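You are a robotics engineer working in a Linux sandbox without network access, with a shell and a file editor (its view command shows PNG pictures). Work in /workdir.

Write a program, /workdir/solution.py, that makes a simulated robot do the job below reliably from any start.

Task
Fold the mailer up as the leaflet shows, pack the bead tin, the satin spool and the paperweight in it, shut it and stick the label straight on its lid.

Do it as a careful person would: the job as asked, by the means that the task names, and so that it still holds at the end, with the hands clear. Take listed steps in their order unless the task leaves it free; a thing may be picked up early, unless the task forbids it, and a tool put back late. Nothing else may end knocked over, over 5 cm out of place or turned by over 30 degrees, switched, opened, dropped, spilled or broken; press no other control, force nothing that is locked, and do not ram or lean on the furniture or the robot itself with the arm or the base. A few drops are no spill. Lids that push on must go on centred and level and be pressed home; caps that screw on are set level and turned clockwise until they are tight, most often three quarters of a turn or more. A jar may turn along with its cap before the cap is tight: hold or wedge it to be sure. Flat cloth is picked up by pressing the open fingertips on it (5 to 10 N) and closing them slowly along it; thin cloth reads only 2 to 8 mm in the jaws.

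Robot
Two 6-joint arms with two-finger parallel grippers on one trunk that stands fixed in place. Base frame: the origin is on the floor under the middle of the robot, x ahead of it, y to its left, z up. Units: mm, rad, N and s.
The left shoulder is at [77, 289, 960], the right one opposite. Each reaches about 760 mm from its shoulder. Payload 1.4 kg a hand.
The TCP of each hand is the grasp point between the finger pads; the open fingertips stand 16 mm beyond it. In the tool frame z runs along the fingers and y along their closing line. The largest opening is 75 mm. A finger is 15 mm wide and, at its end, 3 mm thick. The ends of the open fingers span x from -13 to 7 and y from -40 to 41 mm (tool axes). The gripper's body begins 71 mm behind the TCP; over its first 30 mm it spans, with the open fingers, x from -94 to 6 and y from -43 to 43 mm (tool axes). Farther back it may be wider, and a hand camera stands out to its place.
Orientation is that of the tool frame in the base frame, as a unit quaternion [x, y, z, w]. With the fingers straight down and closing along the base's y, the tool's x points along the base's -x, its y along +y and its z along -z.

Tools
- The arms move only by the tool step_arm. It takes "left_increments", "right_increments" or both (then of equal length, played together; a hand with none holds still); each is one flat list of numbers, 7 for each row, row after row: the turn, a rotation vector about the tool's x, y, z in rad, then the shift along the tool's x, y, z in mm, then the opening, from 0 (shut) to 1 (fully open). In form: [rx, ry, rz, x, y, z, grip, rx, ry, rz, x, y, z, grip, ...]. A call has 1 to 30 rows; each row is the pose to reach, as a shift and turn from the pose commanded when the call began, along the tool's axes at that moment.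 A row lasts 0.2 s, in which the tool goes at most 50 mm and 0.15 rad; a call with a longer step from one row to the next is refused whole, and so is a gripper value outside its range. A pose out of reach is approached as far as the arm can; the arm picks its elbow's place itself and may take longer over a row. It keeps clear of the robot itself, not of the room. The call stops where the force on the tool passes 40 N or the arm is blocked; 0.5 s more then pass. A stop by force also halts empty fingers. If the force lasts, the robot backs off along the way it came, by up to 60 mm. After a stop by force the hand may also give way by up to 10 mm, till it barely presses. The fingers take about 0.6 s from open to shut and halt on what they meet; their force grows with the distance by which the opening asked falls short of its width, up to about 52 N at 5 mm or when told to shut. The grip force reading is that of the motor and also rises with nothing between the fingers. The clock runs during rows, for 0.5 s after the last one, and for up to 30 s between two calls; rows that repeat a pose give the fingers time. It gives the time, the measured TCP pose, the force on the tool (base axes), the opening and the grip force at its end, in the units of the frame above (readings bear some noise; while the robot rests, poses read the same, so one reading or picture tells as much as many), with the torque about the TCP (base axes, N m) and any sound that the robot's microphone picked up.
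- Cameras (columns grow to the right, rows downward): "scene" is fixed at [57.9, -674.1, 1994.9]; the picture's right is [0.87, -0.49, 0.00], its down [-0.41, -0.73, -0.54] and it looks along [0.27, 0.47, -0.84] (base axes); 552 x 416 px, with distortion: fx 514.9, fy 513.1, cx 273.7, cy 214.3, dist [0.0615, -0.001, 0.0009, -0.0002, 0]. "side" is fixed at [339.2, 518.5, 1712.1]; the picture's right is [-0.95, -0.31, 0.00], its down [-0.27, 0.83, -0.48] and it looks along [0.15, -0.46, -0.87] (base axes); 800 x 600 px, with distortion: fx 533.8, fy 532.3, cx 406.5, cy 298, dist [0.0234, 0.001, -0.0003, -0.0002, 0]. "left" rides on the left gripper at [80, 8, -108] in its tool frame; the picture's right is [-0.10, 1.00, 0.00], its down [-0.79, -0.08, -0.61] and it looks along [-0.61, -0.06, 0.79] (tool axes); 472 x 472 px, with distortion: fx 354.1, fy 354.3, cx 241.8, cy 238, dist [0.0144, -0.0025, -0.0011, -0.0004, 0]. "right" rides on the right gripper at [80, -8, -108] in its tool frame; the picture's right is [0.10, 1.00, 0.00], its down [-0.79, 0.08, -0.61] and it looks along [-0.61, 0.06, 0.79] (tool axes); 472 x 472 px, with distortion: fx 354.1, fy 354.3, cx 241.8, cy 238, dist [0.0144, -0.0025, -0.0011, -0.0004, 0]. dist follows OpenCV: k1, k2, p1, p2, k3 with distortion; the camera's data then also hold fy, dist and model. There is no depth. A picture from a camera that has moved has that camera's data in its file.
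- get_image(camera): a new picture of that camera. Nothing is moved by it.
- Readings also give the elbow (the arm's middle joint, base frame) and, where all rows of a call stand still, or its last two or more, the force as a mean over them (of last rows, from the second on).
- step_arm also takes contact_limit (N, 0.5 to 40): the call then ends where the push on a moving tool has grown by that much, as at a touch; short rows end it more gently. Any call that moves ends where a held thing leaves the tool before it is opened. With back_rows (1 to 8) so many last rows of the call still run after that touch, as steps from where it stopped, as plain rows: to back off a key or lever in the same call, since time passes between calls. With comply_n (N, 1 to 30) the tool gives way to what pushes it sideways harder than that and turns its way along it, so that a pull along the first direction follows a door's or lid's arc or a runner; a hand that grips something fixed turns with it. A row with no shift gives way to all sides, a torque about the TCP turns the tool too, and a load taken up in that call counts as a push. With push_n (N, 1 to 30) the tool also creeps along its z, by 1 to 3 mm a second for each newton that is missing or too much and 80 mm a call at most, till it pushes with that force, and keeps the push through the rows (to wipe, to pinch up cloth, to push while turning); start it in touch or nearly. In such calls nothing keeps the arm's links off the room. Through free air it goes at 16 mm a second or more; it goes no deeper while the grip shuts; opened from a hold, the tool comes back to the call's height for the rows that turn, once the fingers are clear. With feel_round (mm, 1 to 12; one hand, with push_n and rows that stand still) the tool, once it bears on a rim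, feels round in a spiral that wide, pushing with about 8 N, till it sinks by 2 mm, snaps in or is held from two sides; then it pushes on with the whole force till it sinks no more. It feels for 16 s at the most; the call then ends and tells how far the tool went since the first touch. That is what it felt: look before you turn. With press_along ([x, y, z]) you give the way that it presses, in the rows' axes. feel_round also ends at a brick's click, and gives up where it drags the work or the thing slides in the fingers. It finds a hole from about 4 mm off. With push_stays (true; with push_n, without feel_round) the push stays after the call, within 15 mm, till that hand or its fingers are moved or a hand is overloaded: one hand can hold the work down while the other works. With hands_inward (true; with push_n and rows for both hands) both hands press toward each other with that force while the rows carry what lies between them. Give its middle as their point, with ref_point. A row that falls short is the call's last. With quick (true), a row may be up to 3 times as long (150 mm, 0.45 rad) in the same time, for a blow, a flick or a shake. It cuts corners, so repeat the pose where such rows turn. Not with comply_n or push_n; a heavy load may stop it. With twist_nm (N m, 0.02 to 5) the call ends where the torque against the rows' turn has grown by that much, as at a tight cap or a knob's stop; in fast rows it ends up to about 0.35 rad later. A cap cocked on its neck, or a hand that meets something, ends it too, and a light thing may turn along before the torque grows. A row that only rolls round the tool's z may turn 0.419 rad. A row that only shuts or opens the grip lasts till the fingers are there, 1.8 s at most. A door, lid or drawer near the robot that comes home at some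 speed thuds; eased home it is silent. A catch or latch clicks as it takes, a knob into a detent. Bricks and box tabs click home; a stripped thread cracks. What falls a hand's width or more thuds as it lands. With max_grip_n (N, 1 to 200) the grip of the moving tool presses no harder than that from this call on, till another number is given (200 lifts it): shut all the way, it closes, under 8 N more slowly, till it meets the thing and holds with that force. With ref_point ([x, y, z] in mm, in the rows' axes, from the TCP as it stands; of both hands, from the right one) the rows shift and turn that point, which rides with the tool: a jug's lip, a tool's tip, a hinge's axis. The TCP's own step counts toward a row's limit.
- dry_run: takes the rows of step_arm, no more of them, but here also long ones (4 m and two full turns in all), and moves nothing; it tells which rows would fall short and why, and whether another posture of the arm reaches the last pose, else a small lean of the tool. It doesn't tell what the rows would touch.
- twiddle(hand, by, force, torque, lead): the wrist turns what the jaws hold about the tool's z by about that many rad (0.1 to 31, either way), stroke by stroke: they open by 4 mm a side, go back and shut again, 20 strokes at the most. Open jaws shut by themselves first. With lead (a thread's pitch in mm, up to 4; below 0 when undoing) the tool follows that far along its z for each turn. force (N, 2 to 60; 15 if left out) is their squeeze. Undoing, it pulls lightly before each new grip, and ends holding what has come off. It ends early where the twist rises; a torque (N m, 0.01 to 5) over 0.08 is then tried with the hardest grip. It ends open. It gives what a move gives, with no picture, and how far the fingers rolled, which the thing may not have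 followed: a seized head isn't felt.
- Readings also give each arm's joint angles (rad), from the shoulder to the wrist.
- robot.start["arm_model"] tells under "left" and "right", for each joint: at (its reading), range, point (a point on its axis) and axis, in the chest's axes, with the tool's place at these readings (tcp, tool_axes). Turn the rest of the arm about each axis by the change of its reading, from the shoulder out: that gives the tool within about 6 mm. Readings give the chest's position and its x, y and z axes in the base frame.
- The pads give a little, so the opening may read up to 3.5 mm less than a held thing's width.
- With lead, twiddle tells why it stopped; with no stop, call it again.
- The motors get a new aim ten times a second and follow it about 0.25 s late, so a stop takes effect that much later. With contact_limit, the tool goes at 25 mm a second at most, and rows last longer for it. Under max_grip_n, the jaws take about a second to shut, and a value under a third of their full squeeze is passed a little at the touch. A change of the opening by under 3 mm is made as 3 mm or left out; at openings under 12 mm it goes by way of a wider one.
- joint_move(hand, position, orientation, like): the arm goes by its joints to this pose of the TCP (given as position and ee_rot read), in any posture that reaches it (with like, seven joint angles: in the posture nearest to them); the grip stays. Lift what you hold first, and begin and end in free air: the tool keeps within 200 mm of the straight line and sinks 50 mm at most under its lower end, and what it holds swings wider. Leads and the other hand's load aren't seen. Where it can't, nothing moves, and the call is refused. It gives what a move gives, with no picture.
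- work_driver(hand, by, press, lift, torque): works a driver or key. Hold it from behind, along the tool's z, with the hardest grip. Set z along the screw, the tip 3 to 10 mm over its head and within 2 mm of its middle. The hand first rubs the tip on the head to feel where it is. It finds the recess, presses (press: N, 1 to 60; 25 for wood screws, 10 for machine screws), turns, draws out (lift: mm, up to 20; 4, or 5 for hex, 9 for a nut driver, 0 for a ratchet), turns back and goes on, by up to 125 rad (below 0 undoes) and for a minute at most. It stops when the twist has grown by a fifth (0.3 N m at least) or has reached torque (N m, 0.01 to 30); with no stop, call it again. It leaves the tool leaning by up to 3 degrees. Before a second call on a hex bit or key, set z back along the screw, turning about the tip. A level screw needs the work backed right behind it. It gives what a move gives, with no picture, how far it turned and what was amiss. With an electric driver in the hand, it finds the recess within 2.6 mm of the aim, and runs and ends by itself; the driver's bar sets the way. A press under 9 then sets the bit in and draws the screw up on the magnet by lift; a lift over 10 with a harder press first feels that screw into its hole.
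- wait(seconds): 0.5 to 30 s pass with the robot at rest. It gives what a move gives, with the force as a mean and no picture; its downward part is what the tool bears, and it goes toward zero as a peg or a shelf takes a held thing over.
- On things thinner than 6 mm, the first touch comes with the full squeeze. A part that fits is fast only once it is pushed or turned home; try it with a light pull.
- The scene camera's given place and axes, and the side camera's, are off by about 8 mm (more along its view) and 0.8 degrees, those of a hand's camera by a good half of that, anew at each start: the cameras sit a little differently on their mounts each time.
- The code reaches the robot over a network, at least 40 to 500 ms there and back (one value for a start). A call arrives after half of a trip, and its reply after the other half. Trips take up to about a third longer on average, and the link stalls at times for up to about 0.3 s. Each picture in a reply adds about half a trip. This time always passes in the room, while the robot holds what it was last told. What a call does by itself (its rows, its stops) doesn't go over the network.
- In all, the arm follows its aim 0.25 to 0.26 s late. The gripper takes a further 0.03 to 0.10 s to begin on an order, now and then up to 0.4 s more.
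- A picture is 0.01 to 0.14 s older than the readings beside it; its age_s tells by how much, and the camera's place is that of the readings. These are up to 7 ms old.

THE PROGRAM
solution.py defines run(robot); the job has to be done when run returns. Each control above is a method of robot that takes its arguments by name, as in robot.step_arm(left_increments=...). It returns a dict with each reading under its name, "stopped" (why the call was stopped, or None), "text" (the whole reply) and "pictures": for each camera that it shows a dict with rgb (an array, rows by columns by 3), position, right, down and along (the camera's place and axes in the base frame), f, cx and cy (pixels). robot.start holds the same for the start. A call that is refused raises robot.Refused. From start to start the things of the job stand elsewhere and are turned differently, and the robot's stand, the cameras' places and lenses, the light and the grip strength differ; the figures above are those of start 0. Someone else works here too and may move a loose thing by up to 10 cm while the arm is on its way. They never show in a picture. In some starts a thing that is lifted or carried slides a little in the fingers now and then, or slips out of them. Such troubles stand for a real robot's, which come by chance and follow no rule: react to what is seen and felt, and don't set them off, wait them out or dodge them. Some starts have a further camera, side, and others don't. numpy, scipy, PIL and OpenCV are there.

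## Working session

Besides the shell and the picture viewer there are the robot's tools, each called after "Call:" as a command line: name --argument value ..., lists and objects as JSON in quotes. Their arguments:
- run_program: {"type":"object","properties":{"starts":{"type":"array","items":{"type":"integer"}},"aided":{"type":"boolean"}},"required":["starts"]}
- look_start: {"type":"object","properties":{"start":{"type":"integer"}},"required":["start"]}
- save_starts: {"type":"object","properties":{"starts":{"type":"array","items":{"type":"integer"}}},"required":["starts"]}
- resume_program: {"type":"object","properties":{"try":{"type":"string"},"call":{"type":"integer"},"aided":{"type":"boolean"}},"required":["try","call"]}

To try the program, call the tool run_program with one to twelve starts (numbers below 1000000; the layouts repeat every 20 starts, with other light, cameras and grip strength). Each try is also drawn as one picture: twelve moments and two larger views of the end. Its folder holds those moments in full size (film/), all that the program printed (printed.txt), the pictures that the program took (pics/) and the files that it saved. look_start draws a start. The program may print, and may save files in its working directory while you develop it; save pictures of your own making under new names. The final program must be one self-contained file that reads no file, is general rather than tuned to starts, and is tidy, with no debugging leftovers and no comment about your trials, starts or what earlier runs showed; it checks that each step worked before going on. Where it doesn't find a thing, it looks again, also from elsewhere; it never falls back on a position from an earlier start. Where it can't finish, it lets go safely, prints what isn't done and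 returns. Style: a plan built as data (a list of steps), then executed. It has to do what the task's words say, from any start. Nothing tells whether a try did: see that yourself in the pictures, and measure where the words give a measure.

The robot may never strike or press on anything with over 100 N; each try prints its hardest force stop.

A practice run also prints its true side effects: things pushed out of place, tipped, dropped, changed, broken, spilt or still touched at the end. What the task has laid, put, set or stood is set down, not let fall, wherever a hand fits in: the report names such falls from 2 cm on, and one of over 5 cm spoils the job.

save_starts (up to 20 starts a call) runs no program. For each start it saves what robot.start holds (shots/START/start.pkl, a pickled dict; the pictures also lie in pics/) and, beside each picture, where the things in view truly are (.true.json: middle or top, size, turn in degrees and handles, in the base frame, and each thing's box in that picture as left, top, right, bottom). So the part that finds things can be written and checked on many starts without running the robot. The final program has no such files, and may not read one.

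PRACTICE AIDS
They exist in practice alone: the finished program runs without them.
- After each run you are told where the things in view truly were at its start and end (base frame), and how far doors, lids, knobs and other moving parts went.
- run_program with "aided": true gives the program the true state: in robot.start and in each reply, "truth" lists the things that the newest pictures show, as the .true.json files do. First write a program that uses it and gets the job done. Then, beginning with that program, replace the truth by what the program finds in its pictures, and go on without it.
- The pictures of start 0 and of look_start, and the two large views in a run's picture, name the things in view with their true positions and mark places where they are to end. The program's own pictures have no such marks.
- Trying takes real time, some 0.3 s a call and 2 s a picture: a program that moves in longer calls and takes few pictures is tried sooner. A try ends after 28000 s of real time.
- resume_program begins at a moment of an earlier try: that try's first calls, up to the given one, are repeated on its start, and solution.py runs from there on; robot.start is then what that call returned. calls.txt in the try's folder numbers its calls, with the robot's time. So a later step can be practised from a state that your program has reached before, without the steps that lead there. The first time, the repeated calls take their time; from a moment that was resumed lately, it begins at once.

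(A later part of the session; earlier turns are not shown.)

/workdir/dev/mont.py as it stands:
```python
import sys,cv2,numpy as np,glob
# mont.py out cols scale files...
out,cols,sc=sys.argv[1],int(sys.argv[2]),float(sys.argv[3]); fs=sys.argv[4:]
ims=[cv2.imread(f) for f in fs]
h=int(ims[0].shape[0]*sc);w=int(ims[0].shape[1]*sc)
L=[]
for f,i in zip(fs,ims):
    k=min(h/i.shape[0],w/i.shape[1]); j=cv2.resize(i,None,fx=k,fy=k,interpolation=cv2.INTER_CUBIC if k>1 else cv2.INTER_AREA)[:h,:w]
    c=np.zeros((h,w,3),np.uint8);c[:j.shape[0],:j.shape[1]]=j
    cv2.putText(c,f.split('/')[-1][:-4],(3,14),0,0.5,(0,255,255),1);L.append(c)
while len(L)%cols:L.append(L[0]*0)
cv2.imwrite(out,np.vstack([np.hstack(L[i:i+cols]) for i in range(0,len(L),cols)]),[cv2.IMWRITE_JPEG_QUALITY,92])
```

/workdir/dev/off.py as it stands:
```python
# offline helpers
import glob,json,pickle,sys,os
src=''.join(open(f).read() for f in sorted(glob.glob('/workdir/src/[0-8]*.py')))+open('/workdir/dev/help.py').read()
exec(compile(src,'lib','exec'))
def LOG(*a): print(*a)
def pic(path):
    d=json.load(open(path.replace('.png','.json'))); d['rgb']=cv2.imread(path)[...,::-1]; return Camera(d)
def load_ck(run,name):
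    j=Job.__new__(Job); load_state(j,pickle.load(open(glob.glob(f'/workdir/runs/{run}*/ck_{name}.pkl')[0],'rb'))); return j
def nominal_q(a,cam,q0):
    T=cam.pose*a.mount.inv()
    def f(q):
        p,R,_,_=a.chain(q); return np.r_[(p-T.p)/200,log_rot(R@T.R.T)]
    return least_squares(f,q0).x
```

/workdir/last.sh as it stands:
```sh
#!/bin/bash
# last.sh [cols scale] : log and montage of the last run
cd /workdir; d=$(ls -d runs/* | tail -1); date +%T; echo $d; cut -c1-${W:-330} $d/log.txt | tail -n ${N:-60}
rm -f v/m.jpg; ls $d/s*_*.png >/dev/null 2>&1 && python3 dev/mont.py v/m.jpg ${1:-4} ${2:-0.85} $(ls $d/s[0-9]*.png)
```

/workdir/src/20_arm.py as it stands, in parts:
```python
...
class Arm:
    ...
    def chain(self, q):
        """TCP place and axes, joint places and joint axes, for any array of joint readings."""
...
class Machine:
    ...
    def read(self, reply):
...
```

Call:
resume_program --try "011_start14" --call 67 --aided true

```text
start 14: the program ran to its end; ended at 136 s after 11 calls; force stops 0; side effects: order box is still touched; picture: runs/017_start14/film.png
truly, at the start (base frame, mm): mailer middle [356.0, 108.0, 741.0], turned -88.0 degrees; bead tin middle [399.0, -214.0, 758.0], turned -74.0 degrees; mailer inside top [360.0, 108.0, 743.0], turned -88.0 degrees; satin spool middle [312.0, -230.0, 758.0], turned -74.0 degrees; paperweight middle [482.0, -185.0, 758.0], turned -68.0 degrees; label middle [371.0, 424.0, 815.0], turned -107.0 degrees; mailer left outer wall middle [352.0, 228.0, 741.0], turned to -0.0 degrees (shut 90.0, open 0.0); mailer left wall top middle [350.0, 263.0, 741.0], turned to 0.0 degrees (shut 90.0, open 0.0); mailer left front ear middle [268.0, 213.0, 741.0], turned to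 -0.0 degrees (shut 90.0, open 0.0); mailer left back ear middle [436.0, 220.0, 741.0], turned to 0.0 degrees (shut 90.0, open 0.0); mailer front wall middle [271.0, 105.0, 741.0], turned to 0.0 degrees (shut 90.0, open 0.0); mailer left inner wall middle [349.0, 297.0, 741.0], turned to 0.0 degrees (shut 90.0, open 0.0); mailer back wall middle [442.0, 111.0, 741.0], turned to -0.0 degrees (shut 90.0, open 0.0); mailer left lid wing middle [522.0, 215.0, 741.0], turned to 0.0 degrees (shut 90.0, open 0.0); mailer lid middle [526.0, 115.0, 741.0], turned to -0.0 degrees (shut 90.0, open 0.0); mailer right outer wall middle [361.0, -12.0, 741.0], turned to -0.0 degrees (shut 90.0, open 0.0)
truly, at the end (base frame, mm): mailer middle [353.0, 109.0, 742.0], turned -88.0 degrees; bead tin middle [399.0, -214.0, 758.0], turned -74.0 degrees; mailer inside top [357.0, 109.0, 743.0], turned -88.0 degrees; satin spool middle [312.0, -230.0, 758.0], turned -74.0 degrees; paperweight middle [482.0, -185.0, 758.0], turned -68.0 degrees; label middle [371.0, 424.0, 815.0], turned -107.0 degrees; mailer front wall middle [268.0, 105.0, 744.0], turned to 4.6 degrees (shut 90.0, open 0.0); mailer left front ear middle [264.0, 214.0, 744.0], turned to 0.0 degrees (shut 90.0, open 0.0); mailer left outer wall middle [348.0, 229.0, 742.0], turned to 0.1 degrees (shut 90.0, open 0.0); mailer left wall top middle [346.0, 264.0, 742.0], turned to -0.0 degrees (shut 90.0, open 0.0); mailer right front ear middle [273.0, -3.0, 744.0], turned to -0.0 degrees (shut 90.0, open 0.0); mailer left inner wall middle [345.0, 298.0, 742.0], turned to -0.0 degrees (shut 90.0, open 0.0); mailer back wall middle [438.0, 112.0, 742.0], turned to -0.0 degrees (shut 90.0, open 0.0); mailer left back ear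 middle [432.0, 221.0, 742.0], turned to 0.0 degrees (shut 90.0, open 0.0); mailer right outer wall middle [357.0, -11.0, 742.0], turned to 0.2 degrees (shut 90.0, open 0.0); mailer right wall top middle [359.0, -46.0, 742.0], turned to -0.1 degrees (shut 90.0, open 0.0)
truly, parts that move: mailer left outer wall turns from 90 (shut) to 0 (open) degrees: -0 at the start, -0 to 0.1 on the way, 0.1 at the end; mailer left wall top turns from 90 (shut) to 0 (open) degrees: 0 at the start, 0 to 0 on the way, -0 at the end; mailer left front ear turns from 90 (shut) to 0 (open) degrees: -0 at the start, -0 to -0 on the way, 0 at the end; mailer left back ear turns from 90 (shut) to 0 (open) degrees: 0 at the start, 0 to 0 on the way, 0 at the end; mailer front wall turns from 90 (shut) to 0 (open) degrees: 0 at the start, 0 to 13.3 on the way, 4.6 at the end; mailer left inner wall turns from 90 (shut) to 0 (open) degrees: 0 at the start, 0 to 0 on the way, -0 at the end; mailer back wall turns from 90 (shut) to 0 (open) degrees: -0 at the start, -0 to -0 on the way, -0 at the end; mailer left lid wing turns from 90 (shut) to 0 (open) degrees: 0 at the start, 0 to 0 on the way, 0 at the end
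EXC
```

```bash
cd /workdir; ./last.sh 3 0.65; cat > dev/kfit.py <<'E'
exec(open('dev/off.py').read())
j=load_ck('011','cal'); np.set_printoptions(precision=3)
D=np.vstack([np.loadtxt(f) for f in glob.glob('runs/*/rec.txt')]); T=[];E=[]
for r in D:
    a=j.left if r[0]>0 else j.right; p,R,P,A=a.chain(r[7:13])
    T.append(-(np.cross(A,p-P)/1000@r[13:16]+A@r[16:19])); E.append(r[1:7]-r[7:13])
T=np.array(T);E=np.array(E); ok=np.abs(E).max(1)<.5
for i in range(6):
    k=np.polyfit(E[ok,i],T[ok,i],1); print(i,k,np.std(T[ok,i]-np.polyval(k,E[ok,i])).round(2),np.abs(E[ok,i]).max().round(3))
E
python3 dev/kfit.py
```

```text
23:38:59
runs/017_start14
71 down l at[-81.3  46.4   1.8] err[ 1.1  1.4 23.1] F[-4.4  1.2 25.6] op74.8 g0.0 | M[356.0, 108.0, 741.0] 2 tilt0 
72 op l at[-81.3  46.5   1.7] err[ 1.2  1.5 22.9] F[-3.5  1.1 24.3] op69.7 g11.2 | M[355.0, 108.0, 741.0] 2 tilt0 
73 t10 l at[-81.   45.7   9. ] err[ 0.9  0.7 25.5] F[-5.  -0.4 19.1] op69.0 g8.1 | M[355.0, 108.0, 741.0] 2 tilt0 fw=13
[ 2.  -0.5 -0.3]
74 t20 l at[-77.7  44.8  13.3] err[ 2.3 -0.2 26.7] F[-0.3 -1.7 15.7] op57.0 g0.0 | M[355.0, 108.0, 742.0] 2 tilt0 fw=5
[1.1 0.1 0.3]
75 t30 l at[-75.   44.5  17.3] err[ 2.5 -0.5 27.8] F[ 2.3 -1.1 12.4] op53.6 g0.1 | M[355.0, 108.0, 742.0] 2 tilt0 fw=5
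[1.1 0.2 0.4]
76 t40 l at[-72.5  44.5  21.7] err[ 1.2 -0.5 30.1] F[ 0.1  0.1 11.5] op53.6 g0.0 | M[355.0, 108.0, 742.0] 2 tilt0 fw=5
[1.5 0.7 0.4]
77 snap b | M[355.0, 108.0, 742.0] 2 tilt0 fw=5
Traceback (most recent call last):
  File "solution.py", line 601, in run
    experiment(j)
    ~~~~~~~~~~^^^
  File "solution.py", line 629, in experiment
    j.move(L,75,G(-48,0,67,40),max_grip_n=200);j.move(L,G(-48,60,75,40),G(-48,70,75,0)); snap(j,'c','left'); ckpt(j,'a')
                                               ~~~~~~^^^^^^^^^^^^^^^^^^^^^^^^^^^^^^^^^^
  File "solution.py", line 335, in move
    return self.play({arm: arm.line(*stops, step=step, swing=swing)}, **options)
                           ~~~~~~~~^^^^^^^^^^^^^^^^^^^^^^^^^^^^^^^^
  File "solution.py", line 269, in line
    raise Failed(f"the {self.name} hand cannot reach {poses[room.argmin()].p.round()}")
<run_path>.Failed: the left hand cannot reach [268. 152. 824.]

0 [48.987 -0.146] 0.17 0.015
1 [65.108  0.257] 0.26 0.079
2 [38.734  0.398] 0.42 0.03
3 [17.347  0.283] 0.38 0.108
4 [6.716 0.005] 0.09 0.035
5 [ 5.847 -0.021] 0.09 0.023
```

View /workdir/v/m.jpg

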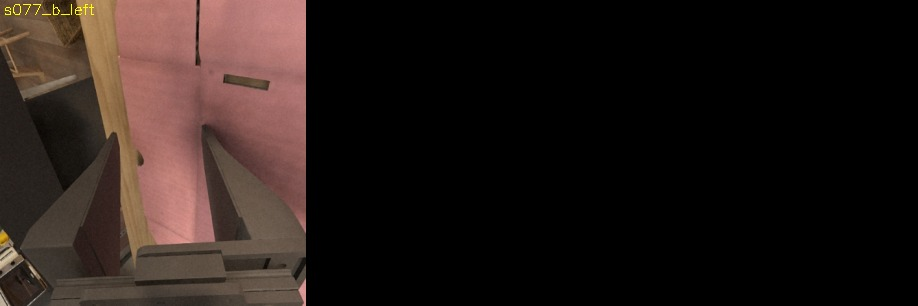

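```bash
cd /workdir && ls && ls src dev runs | head -100 && wc -l src/* dev/*.py && cat src/10_geom.py src/15_cam.py
```

```text
__pycache__
build.sh
calib1.py
calib2.py
dev
fitshape.py
hin.py
last.sh
ov.py
pics
runs
shots
solution.py
src
start0
t1.py
t2.py
t3.py
t4.py
v
dev:
cam.py
e1.py
e2.py
e3.py
help.py
kfit.py
kin.py
layouts.pkl
lib0.py
mock.py
mont.py
off.py
shape.py

runs:
002_start0
003_start0
004_start1
005_start1
005_start14
006_start14
007_start14
008_start14
009_start14
009_start3
010_start14
011_start14
012_start14
013_start14
014_start14
015_start14
016_start14
017_start14

src:
10_geom.py
15_cam.py
20_arm.py
30_blank.py
40_job.py
   93 src/10_geom.py
   62 src/15_cam.py
  191 src/20_arm.py
  121 src/30_blank.py
   59 src/40_job.py
   25 dev/cam.py
   26 dev/e1.py
   28 dev/e2.py
   11 dev/e3.py
   91 dev/help.py
    9 dev/kfit.py
   31 dev/kin.py
   51 dev/lib0.py
   41 dev/mock.py
   12 dev/mont.py
   14 dev/off.py
   41 dev/shape.py
  906 total
"""Fold the mailer, pack it, shut it and label it.

Units are mm, degrees (for card and hand angles) and rad (for joints). The flat blank serves as the target by which
both arms and all cameras are calibrated; from then on poses are those of the true fingertips.
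"""
import copy

import cv2
import numpy as np
from scipy.ndimage import map_coordinates
from scipy.optimize import least_squares
from scipy.spatial.transform import Rotation

TABLE = 740.0                       # height of the table's top
X, Y, Z = np.eye(3)


class Failed(Exception):
    """A step did not do what it should."""


# ---------------------------------------------------------------- geometry

def vec(*v):
    return np.array(v, float)


def unit(v):
    return v / (np.linalg.norm(v, axis=-1, keepdims=True) + 1e-12)


def turn(axis, degrees):
    return Rotation.from_rotvec(np.radians(degrees) * unit(np.asarray(axis, float))).as_matrix()


def exp_rot(v):
    return Rotation.from_rotvec(v).as_matrix()


def log_rot(R):
    return Rotation.from_matrix(R).as_rotvec()


def sind(a):
    return np.sin(np.radians(a))


def cosd(a):
    return np.cos(np.radians(a))


def wrap(degrees, period=360.0):
    return (degrees + period / 2) % period - period / 2


class Pose:
    """A rigid placement: pose(points) maps points out of it, a * b chains two."""

    def __init__(self, p=(0, 0, 0), R=np.eye(3)):
        self.p, self.R = np.array(p, float), np.array(R, float)

    def __call__(self, points):
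        return np.asarray(points, float) @ self.R.T + self.p

    def __mul__(self, other):
        return Pose(self(other.p), self.R @ other.R)

    def inv(self):
        return Pose(-self.R.T @ self.p, self.R.T)

    def shifted(self, d):
        return Pose(self.p + d, self.R)

    def towards(self, other, t):
        return Pose(self.p + (other.p - self.p) * t, self.R @ exp_rot(log_rot(self.R.T @ other.R) * t))

    @property
    def yaw(self):
        return np.degrees(np.arctan2(self.R[1, 0], self.R[0, 0]))


def flat(x, y, yaw, z=TABLE):
    return Pose((x, y, z), turn(Z, yaw))


def hinge(point, axis, degrees):
    R = turn(axis, degrees)
    return Pose(point - R @ point, R)


def hand(yaw=0.0, lean=0.0, towards=0.0):
    """Fingers down and turned by yaw (at 0 the camera looks along x), then leant so that they point to a bearing."""
    return turn(turn(Z, towards) @ -Y, lean) @ turn(Z, yaw) @ np.diag([-1.0, 1.0, -1.0])


# ---------------------------------------------------------------- cameras

class Camera:
    """One picture with its lens and place."""

    def __init__(self, data):
        axes = np.array([data["right"], data["down"], data["along"]], float).T
        self.pose = Pose(data["position"], Rotation.from_matrix(axes).as_matrix())
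        self.focal, self.centre = vec(data["f"], data.get("fy", data["f"])), vec(data["cx"], data["cy"])
        self.dist = np.array(data.get("dist", np.zeros(5)), float)
        self.rgb = np.ascontiguousarray(data["rgb"])
        logs = np.log(self.rgb.astype(np.float32) + 4)
        self.pink = logs[..., 0] + logs[..., 2] - 2 * logs[..., 1]
        dark = cv2.morphologyEx((self.rgb.max(axis=2) < 70).astype(np.uint8), cv2.MORPH_OPEN, np.ones((5, 5)))
        self.hidden = cv2.dilate(dark, np.ones((5, 5)))

    def at(self, pose):
        other = copy.copy(self)
        other.pose = pose
        return other

    def pixels(self, local):
        """Pixels of points given in the camera's own axes."""
        x, y = (local[..., i] / np.maximum(local[..., 2], 1.0) for i in (0, 1))
        r2 = np.minimum(x * x + y * y, 3.0)
        k1, k2, p1, p2, _ = self.dist
        radial = 1 + k1 * r2 + k2 * r2 * r2
        return np.stack([x * radial + 2 * p1 * x * y + p2 * (r2 + 2 * x * x),
                         y * radial + 2 * p2 * x * y + p1 * (r2 + 2 * y * y)], axis=-1) * self.focal + self.centre

    def project(self, points):
        return self.pixels((np.asarray(points, float) - self.pose.p) @ self.pose.R)

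    def on_level(self, pixels, z):
        """Where the pixels' rays meet a level plane."""
        K = np.array([[self.focal[0], 0, self.centre[0]], [0, self.focal[1], self.centre[1]], [0, 0, 1]])
        xy = cv2.undistortPoints(np.asarray(pixels, float).reshape(-1, 1, 2), K, self.dist).reshape(-1, 2)
        rays = np.c_[xy, np.ones(len(xy))] @ self.pose.R.T
        return self.pose.p + rays * (z - self.pose.p[2]) / rays[:, 2:]

    def sample(self, image, points, outside=0):
        """The image's values at a grid of points in space."""
        uv = self.project(points).astype(np.float32)
        return cv2.remap(image, uv[..., 0], uv[..., 1], cv2.INTER_LINEAR, borderValue=outside)

    def card_edges(self, points, along, outward, reach):
        """Seek the step from card to no card across each projected edge point: (found, pixel, normal)."""
        uv = self.project(points)
        tangent = unit(self.project(points + 0.5 * along) - uv)
        normal = np.c_[-tangent[:, 1], tangent[:, 0]]
        normal *= np.sign(((self.project(points + outward) - uv) * normal).sum(axis=1))[:, None]
        t = np.arange(-reach - 1.5, reach + 1.6, 0.5)
        grid = (uv[:, None] + t[:, None] * normal[:, None])[..., ::-1].transpose(2, 0, 1)
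        value, hidden = map_coordinates(self.pink, grid, order=1), map_coordinates(self.hidden, grid, order=0, cval=1) > 0
        step, t = np.where(hidden[:, :-6] | hidden[:, 6:], 0, value[:, :-6] - value[:, 6:]), t[3:-3]
        best = np.argmax(step * (1 - 0.3 * np.abs(t) / reach), axis=1)
        peak = step[np.arange(len(best)), best]
        weight = np.clip(step - 0.6 * peak[:, None], 0, None) * (np.abs(t - t[best, None]) < 3)
        offset = (weight * t).sum(axis=1) / (weight.sum(axis=1) + 1e-9)
        return peak > 0.2, uv + offset[:, None] * normal, normal
```

```bash
cd /workdir && cat src/20_arm.py src/30_blank.py
```

```text
# ---------------------------------------------------------------- arms

TIP = vec(0, 0, 16)                 # the fingertips, from the TCP
OPENING = 75.0
STICTION = vec(2, 6, 4, 4, 4, 4) / 1000       # how far each joint stays behind its aim
BACKLASH = vec(2, 1, 0, 0, 0.3, 0.3) / 1000   # how far each link stays behind its motor
# What is calibrated, as (expected value, spread): joint zeros; turn and shift of the camera's mount; turn and shift of
# the arm's foot; give of the joints under the arm's weight.
ARM_PRIOR = np.array([(0, .03)] * 3 + [(0, .07)] * 3 + [(0, .005)] * 3 + [(0, 3.5)] * 3 + [(0, .01), (-.015, .015), (0, .03)]
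                     + [(0, 20)] * 3 + [(.006, .005), (.025, .012), (.13, .05), (.22, .08)]).T


class Arm:
    """Kinematics of one arm, as its motors read them and as they truly are."""

    def __init__(self, start, name):
        model = start["arm_model"][name]
        chest = Pose(start["chest position"], np.array(start["chest axes"]).T)
        self.name, self.side = name, 1 if name == "left" else -1
        self.joints = [i for i, a in enumerate(model["axis"]) if np.any(a)]
        self.zero, self.limits = np.array(model["at"])[self.joints], np.array(model["range"])[self.joints]
        self.points = chest(model["point"])[self.joints]
        self.axes = unit(np.array(model["axis"])[self.joints] @ chest.R.T)
        self.cross = np.array([np.cross(np.eye(3), a) for a in self.axes])
        self.tool = chest * Pose(model["tcp"], Rotation.from_matrix(np.array(model["tool_axes"]).T).as_matrix())
        self.mount = self.tool.inv() * Camera(start["pictures"][name]).pose
        self.errors = ARM_PRIOR[0].copy()
        self.q = self.zero.copy()           # as last read
        self.aim = self.zero.copy()         # where the joints should be
        self.sent = self.tool               # the pose last commanded
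        self.drift = np.zeros(6)            # which way each joint last went, -1 to 1
        self.trim = np.zeros(6)             # added to the aim to make up for what the readings show
        self.grip = 1.0

    def chain(self, q):
        """TCP place and axes, joint places and joint axes, for any array of joint readings."""
        R, t = np.eye(3), np.zeros(3)
        points, axes = np.empty(q.shape + (3,)), np.empty(q.shape + (3,))
        d = (q - self.zero)[..., None, None]
        turns = np.eye(3) + np.sin(d) * self.cross + (1 - np.cos(d)) * (self.cross @ self.cross)
        for j in range(6):
            points[..., j, :], axes[..., j, :] = R @ self.points[j] + t, R @ self.axes[j]
            R = R @ turns[..., j, :, :]
            t = points[..., j, :] - R @ self.points[j]
        return R @ self.tool.p + t, R @ self.tool.R, points, axes

    def true_chain(self, q, drift=0.0, errors=None):
        """The same for the true arm, with the fingertips' place for the TCP's."""
        e = self.errors if errors is None else errors
        p, R, points, axes = self.chain(q)
        load = np.zeros(q.shape)
        for centre, last, mass in ((points[..., 2, :], 2, 1.5), (points[..., 3, :], 3, 1.2), (p - R @ vec(44, 0, 110), 5, 1)):
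            arm = centre[..., None, :] - points[..., :last, :]
            load[..., :last] += mass * (arm[..., 0] * axes[..., :last, 1] - arm[..., 1] * axes[..., :last, 0]) / 1000
        p, R, points, axes = self.chain(q + e[:6] + load * np.r_[0, e[18:22], 0] - drift * BACKLASH)
        foot, about = exp_rot(e[12:15]), vec(380, 100, TABLE)
        shift = about - foot @ about + e[15:18]
        return (p + R @ TIP) @ foot.T + shift, foot @ R, points @ foot.T + shift, axes @ foot.T

    def true_mount(self, errors=None):
        """The camera, from the fingertips."""
        e = self.errors if errors is None else errors
        return Pose(self.mount.p + e[9:12] - TIP, exp_rot(e[6:9]) @ self.mount.R)

    @property
    def pose(self):
        return Pose(*self.true_chain(self.q, self.drift)[:2])

    @property
    def goal(self):
        return Pose(*self.true_chain(self.aim)[:2])

    def solve(self, poses, q=None):
        """Joint readings that bring the fingertips to these poses, and how far each is from the joints' ends."""
        p, R = np.array([a.p for a in poses]), np.array([a.R for a in poses])
        q = np.broadcast_to(self.aim if q is None else q, (len(poses), 6)).copy()
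        for _ in range(40):
            at, axes_at, points, axes = self.true_chain(q)
            miss = np.c_[(p - at) / 200, log_rot(R @ axes_at.swapaxes(1, 2))]
            size = np.linalg.norm(miss, axis=1)
            if size.max() < 2e-4:
                break
            J = np.concatenate([np.cross(axes, at[:, None] - points) / 200, axes], axis=2)
            damping = (1e-4 + 0.05 * size)[:, None, None] * np.eye(6)
            step = np.linalg.solve(J @ J.swapaxes(1, 2) + damping, J @ miss[..., None])[..., 0]
            q += step / np.maximum(1, np.abs(step).max(axis=1, keepdims=True) / 0.4)
        room = np.minimum(q - self.limits[:, 0], self.limits[:, 1] - q)
        room[:, 2] = np.minimum(room[:, 2], q[:, 2] - 0.3)
        return q, np.where(size < 2e-3, room.min(axis=1), -1.0)

    def posture(self, poses):
        """Solve from the arm's usual posture, turned towards each pose."""
        d = np.array([a.p for a in poses]) - self.points[0]
        q = np.tile(vec(0, 0.7, 1.4, 0.9, 1.57, 0), (len(poses), 1))
        q[:, 0] = np.arctan2(d[:, 1], d[:, 0]) * self.axes[0, 2]
        return self.solve(poses, q)

    def line(self, *stops, step=30.0, swing=7.0):
        """Rows along straight lines through the stops. A stop is a pose, or an opening in mm for the rows after it."""
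        poses, grips, last, grip = [], [], self.goal, self.grip
        for stop in stops:
            if not isinstance(stop, Pose):
                grip = min(1.0, stop / OPENING)
                continue
            angle = np.degrees(np.linalg.norm(log_rot(last.R.T @ stop.R)))
            n = int(np.ceil(max(np.linalg.norm(stop.p - last.p) / step, angle / swing, 1e-3)))
            poses += [last.towards(stop, (i + 1) / n) for i in range(n)]
            grips += [grip] * n
            last = stop
        q, room = self.posture(poses)
        if room.min() < 0.03:
            raise Failed(f"the {self.name} hand cannot reach {poses[room.argmin()].p.round()}")
        return list(zip(q, grips))

    def sweep(self, pose, opening=None):
        """Rows that turn the joints evenly to a pose."""
        (q,), (room,) = self.posture([pose])
        if room < 0.03:
            raise Failed(f"the {self.name} hand cannot reach {pose.p.round()}")
        return self.sweep_joints(q, opening)

    def sweep_joints(self, q, opening=None):
        return [(self.aim + (q - self.aim) * t * t * (3 - 2 * t), self.grip if opening is None else min(1.0, opening / OPENING))
                for t in np.linspace(0, 1, 4 + int(np.abs(q - self.aim).max() / 0.09))[1:]]

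    def commands(self, rows):
        """The TCP poses to send for these rows, each a little ahead of its aim by what the joints stick."""
        out, aim, drift, last = [], self.aim, self.drift, self.sent
        for q, grip in rows:
            drift = np.clip(drift + (q - aim) / 0.002, -1, 1)
            pose = Pose(*self.chain(q + drift * STICTION + self.trim)[:2])
            n = int(max(np.linalg.norm(pose.p - last.p) / 48, np.linalg.norm(log_rot(last.R.T @ pose.R)) / 0.145)) + 1
            out += [(last.towards(pose, (i + 1) / n), grip, q, drift) for i in range(n)]
            aim, last = q, pose
        return out


class Machine:
    """The robot: plays rows on both arms and keeps their state."""

    def __init__(self, robot):
        self.robot, self.reply = robot, robot.start
        self.left, self.right = self.arms = [Arm(robot.start, name) for name in ("left", "right")]
        self.read(robot.start)

    def read(self, reply):
        self.reply = reply
        for arm in self.arms:
            tcp = Pose(reply[arm.name + "_position"], Rotation.from_quat(reply[arm.name + "_ee_rot"]).as_matrix())
            arm.q = np.array(reply[arm.name + "_joint angles"])[arm.joints]
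            p, R, points, axes = arm.chain(arm.q)
            J = np.c_[np.cross(axes, p - points) / 0.1, axes / 0.001].T
            miss = np.r_[(tcp.p - p) / 0.1, log_rot(tcp.R @ R.T) / 0.001]
            arm.q += np.linalg.solve(J.T @ J + np.eye(6) / 0.001 ** 2, J.T @ miss)
            arm.tcp, arm.opening = tcp, reply[arm.name + "_opening"]
            arm.force = np.array(reply[arm.name + "_contact_force"])

    def play(self, rows, **options):
        """Play {arm: rows} together; the shorter list waits at its end. Tells what was heard."""
        plans = {arm: arm.commands(r) for arm, r in rows.items()}
        count, heard = max(map(len, plans.values())), ""
        for first in range(0, count, 30):
            args = {}
            for arm, plan in plans.items():
                part = (plan + plan[-1:] * count)[first:min(count, first + 30)]
                steps = [(arm.sent.inv() * pose, grip) for pose, grip, _, _ in part]
                args[arm.name + "_increments"] = [float(v) for s, grip in steps for v in (*log_rot(s.R), *s.p, grip)]
                arm.sent, arm.grip, arm.aim, arm.drift = part[-1]
            self.read(self.robot.step_arm(**args, **options))
            heard += str(self.reply.get("sound", ""))
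            if self.reply["stopped"] or "out of reach" in self.reply["text"]:
                for arm in plans:
                    arm.sent, arm.aim, arm.trim = arm.tcp, arm.q.copy(), np.zeros(6)
                raise Failed(f"the arm stopped short: {self.reply['stopped'] or 'out of reach'}")
        return heard

    def move(self, arm, *stops, step=30.0, swing=7.0, **options):
        return self.play({arm: arm.line(*stops, step=step, swing=swing)}, **options)

    def settle(self):
        """Wait till the arms have stopped swinging."""
        for _ in range(5):
            before = np.array([arm.q for arm in self.arms])
            self.read(self.robot.wait(seconds=0.6))
            if np.abs(before - [arm.q for arm in self.arms]).max() < 0.0015:
                break

    def picture(self, name):
        return Camera(self.robot.get_image(camera=name)["pictures"][name])


# ---------------------------------------------------------------- the mailer
# Its frame: the origin is under the middle of the floor, x points to the lid, y to the left.

CARD = 2.2
HALF_X, HALF_Y, WALL, LID = 54.0, 88.3, 63.0, 104.5
EAR_Y, WING_Y, ROLL = 84.7, 76.5, 6.7
# Cut edges of the left half of the flat blank, with the card on their right.
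CUTS = [[(-106.6, 0), (-108, 5.4), (-112, 9.4), (-117.4, 10.8), (-117.4, 86)],
        [(-115, 89), (-114, 108.6), (-99.1, 135.1), (-61, 135.1)], [(-55.8, 137), (-55.8, 151)],
        [(-51.6, 160), (-48.6, 219.4), (-41, 219.4)], [(-15, 219.4), (15, 219.4)], [(41, 219.4), (48.6, 219.4), (51.6, 160)],
        [(55.8, 151), (55.8, 137)], [(61, 135.1), (99.1, 135.1), (114, 108.6), (115, 92)],
        [(122.2, 92), (129.4, 103), (138.7, 113), (162.8, 131), (196.1, 131), (214.9, 78.2)],
        [(226, 72.8), (265, 72.5), (278.5, 58), (278.5, 0)]]
SLOTS = [[(x, 79.9), (x + 21.1, 79.9), (x + 21.1, 83.5), (x, 83.5), (x, 79.9)] for x in (17.7, -38.8)]


def edge_points(lines, spacing=3.0):
    """Points on the top face along these cuts and their mirror images, with the cuts' directions and outward normals."""
    points, along = [], []
    for line in lines:
        for a, b in zip(np.array(line), np.array(line)[1:]):
            n = max(1, int(np.linalg.norm(b - a) / spacing))
            points += [(*(a + (b - a) * (i + 1) / (n + 1)), CARD) for i in range(n)]
            along += [(*unit(b - a), 0)] * n
    return [np.vstack([v, v * vec(1, -1, 1)]) for v in (np.array(points), np.array(along), np.cross(Z, along))]


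FLAT_EDGES = edge_points(CUTS + SLOTS)


def flat_edges(camera, blank, reach):
    """The flat blank's edges that a picture shows: points in the blank's frame, pixels and normals."""
    points, along, outward = FLAT_EDGES
    found, pixels, normals = camera.card_edges(blank(points), along @ blank.R.T, outward @ blank.R.T, reach)
    return points[found], pixels[found], normals[found]


def place_camera(camera, blank, seeds, reaches, spread=(0.04, 8.0)):
    """Move a camera till the flat blank's outline fits its picture: (share of the edges that fit, camera, edges)."""
    def moved(v):
        return camera.at(camera.pose * Pose(v[3:] * spread[1], exp_rot(v[:3] * spread[0])))

    fits = []
    for v in seeds:
        for reach in reaches:
            points, pixels, normals = flat_edges(moved(v), blank, reach)
            fit = least_squares(lambda v: np.r_[((moved(v).project(blank(points)) - pixels) * normals).sum(axis=1),
                                                v * min(1, reach / 12)], v, loss="cauchy", f_scale=reach / 5, max_nfev=6)
            v = fit.x
        good = np.abs(fit.fun[:-6]) < 1.2
        in_view = np.sum(moved(v).sample(1 - camera.hidden, blank(FLAT_EDGES[0])[None]) > 0)
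        fits.append((good.sum() / max(in_view, 120), moved(v), (points[good], pixels[good], normals[good])))
        if fits[-1][0] > 0.85:
            break
    return max(fits, key=lambda fit: fit[0])


def spot_blank(cameras):
    """The flat blank's rough pose, by sliding its shape over the fixed cameras' views of the table."""
    size, low = 4.0, vec(-150, -650)
    grid = np.stack(np.meshgrid(low[0] + size * np.arange(300), low[1] + size * np.arange(370), [TABLE], indexing="ij"), -1)[:, :, 0]
    evidence = np.zeros(grid.shape[:2], np.float32)
    for camera in cameras:
        pink, seen = camera.sample(camera.pink, grid), camera.sample(1 - camera.hidden, grid) > 0
        table = np.median(pink[100:200, 60:300][seen[100:200, 60:300]])
        evidence += np.where(seen, np.clip((pink - table - 0.28) / 0.12, -1, 1), 0)
    half = np.vstack(CUTS)
    outline = np.vstack([half, half[::-1] * (1, -1)])
    best = (-np.inf,)
    for yaw in range(-60, 61, 2):
        shape = np.zeros((151, 151), np.uint8)
        cv2.fillPoly(shape, [np.int32((outline @ turn(Z, yaw)[:2, :2].T / size + 75)[:, ::-1].round())], 1)
        template = 2.0 * shape - cv2.dilate(shape, np.ones((11, 11)))
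        score = cv2.matchTemplate(evidence, template.astype(np.float32), cv2.TM_CCORR) / shape.sum()
        i, j = np.unravel_index(score.argmax(), score.shape)
        best = max(best, (score[i, j], *grid[i + 75, j + 75, :2], yaw))
    return best[0], flat(*best[1:])


# ---------------------------------------------------------------- calibration

FINGER_ENDS = np.array([(6, -39, -1.0), (6, 39, -1.0)])      # the open fingers' corners that a hand's camera sees


def finger_ends(cameras, mount):
    """The pixels of the open fingers' ends, from what stays dark in all of a hand's pictures."""
    grey = np.percentile([c.rgb.max(axis=2) / np.median(c.rgb[:150].max(axis=2)) for c in cameras], 65, axis=0)
    ends = []
    for u0, v0 in cameras[0].at(mount).project(FINGER_ENDS).round().astype(int):
        window = grey[v0 - 45:v0 + 50, u0 - 40:u0 + 40]
        dark, light = np.percentile(window, 4), np.median(window[:6])
        _, labels, stats, _ = cv2.connectedComponentsWithStats((window < (dark + light) / 2).astype(np.uint8))
        finger = max(set(labels[-1]) - {0}, key=lambda i: stats[i, 4])
        top = stats[finger, 1]
        u = int(round(np.nonzero(labels[top:top + 4] == finger)[1].mean()))
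        end = window[top - 4:top + 5, u - 8:u + 9]
        cover = np.clip((np.median(end[:2]) - end) / (np.median(end[:2]) - end[-1].min()), 0, 1)
        cover[cover < 0.15] = 0
        ends.append((u0 - 40 + u + (cover[:8] * np.arange(-8, 9)).sum() / cover[:8].sum(),
                     v0 - 45 + top + 4.5 - cover[:, 7:10].mean(axis=1).sum()))
    return np.array(ends)


def fit_arm(arm, views, blank, ends=None):
    """Set the arm's errors so that its views of the blank, and of its own fingers, fit. Gives the misfit in pixels."""
    q, drift = np.array([v[0] for v in views]), np.array([v[1] for v in views])

    def misfit(u):
        errors = ARM_PRIOR[0] + u * ARM_PRIOR[1]
        mount, out = arm.true_mount(errors), [u]
        for p, R, (_, _, camera, (points, pixels, normals)) in zip(*arm.true_chain(q, drift, errors)[:2], views):
            out.append(((camera.at(Pose(p, R) * mount).project(blank(points[::3])) - pixels[::3]) * normals[::3]).sum(axis=1) / 3)
        if ends is not None:
            out.append((views[0][2].at(mount).project(FINGER_ENDS) - ends).ravel() / 0.15)
        return np.concatenate(out)

    fit = least_squares(misfit, (arm.errors - ARM_PRIOR[0]) / ARM_PRIOR[1], max_nfev=10)
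    arm.errors = ARM_PRIOR[0] + fit.x * ARM_PRIOR[1]
    return 3 * np.sqrt(np.mean(fit.fun[len(arm.errors):] ** 2))
```

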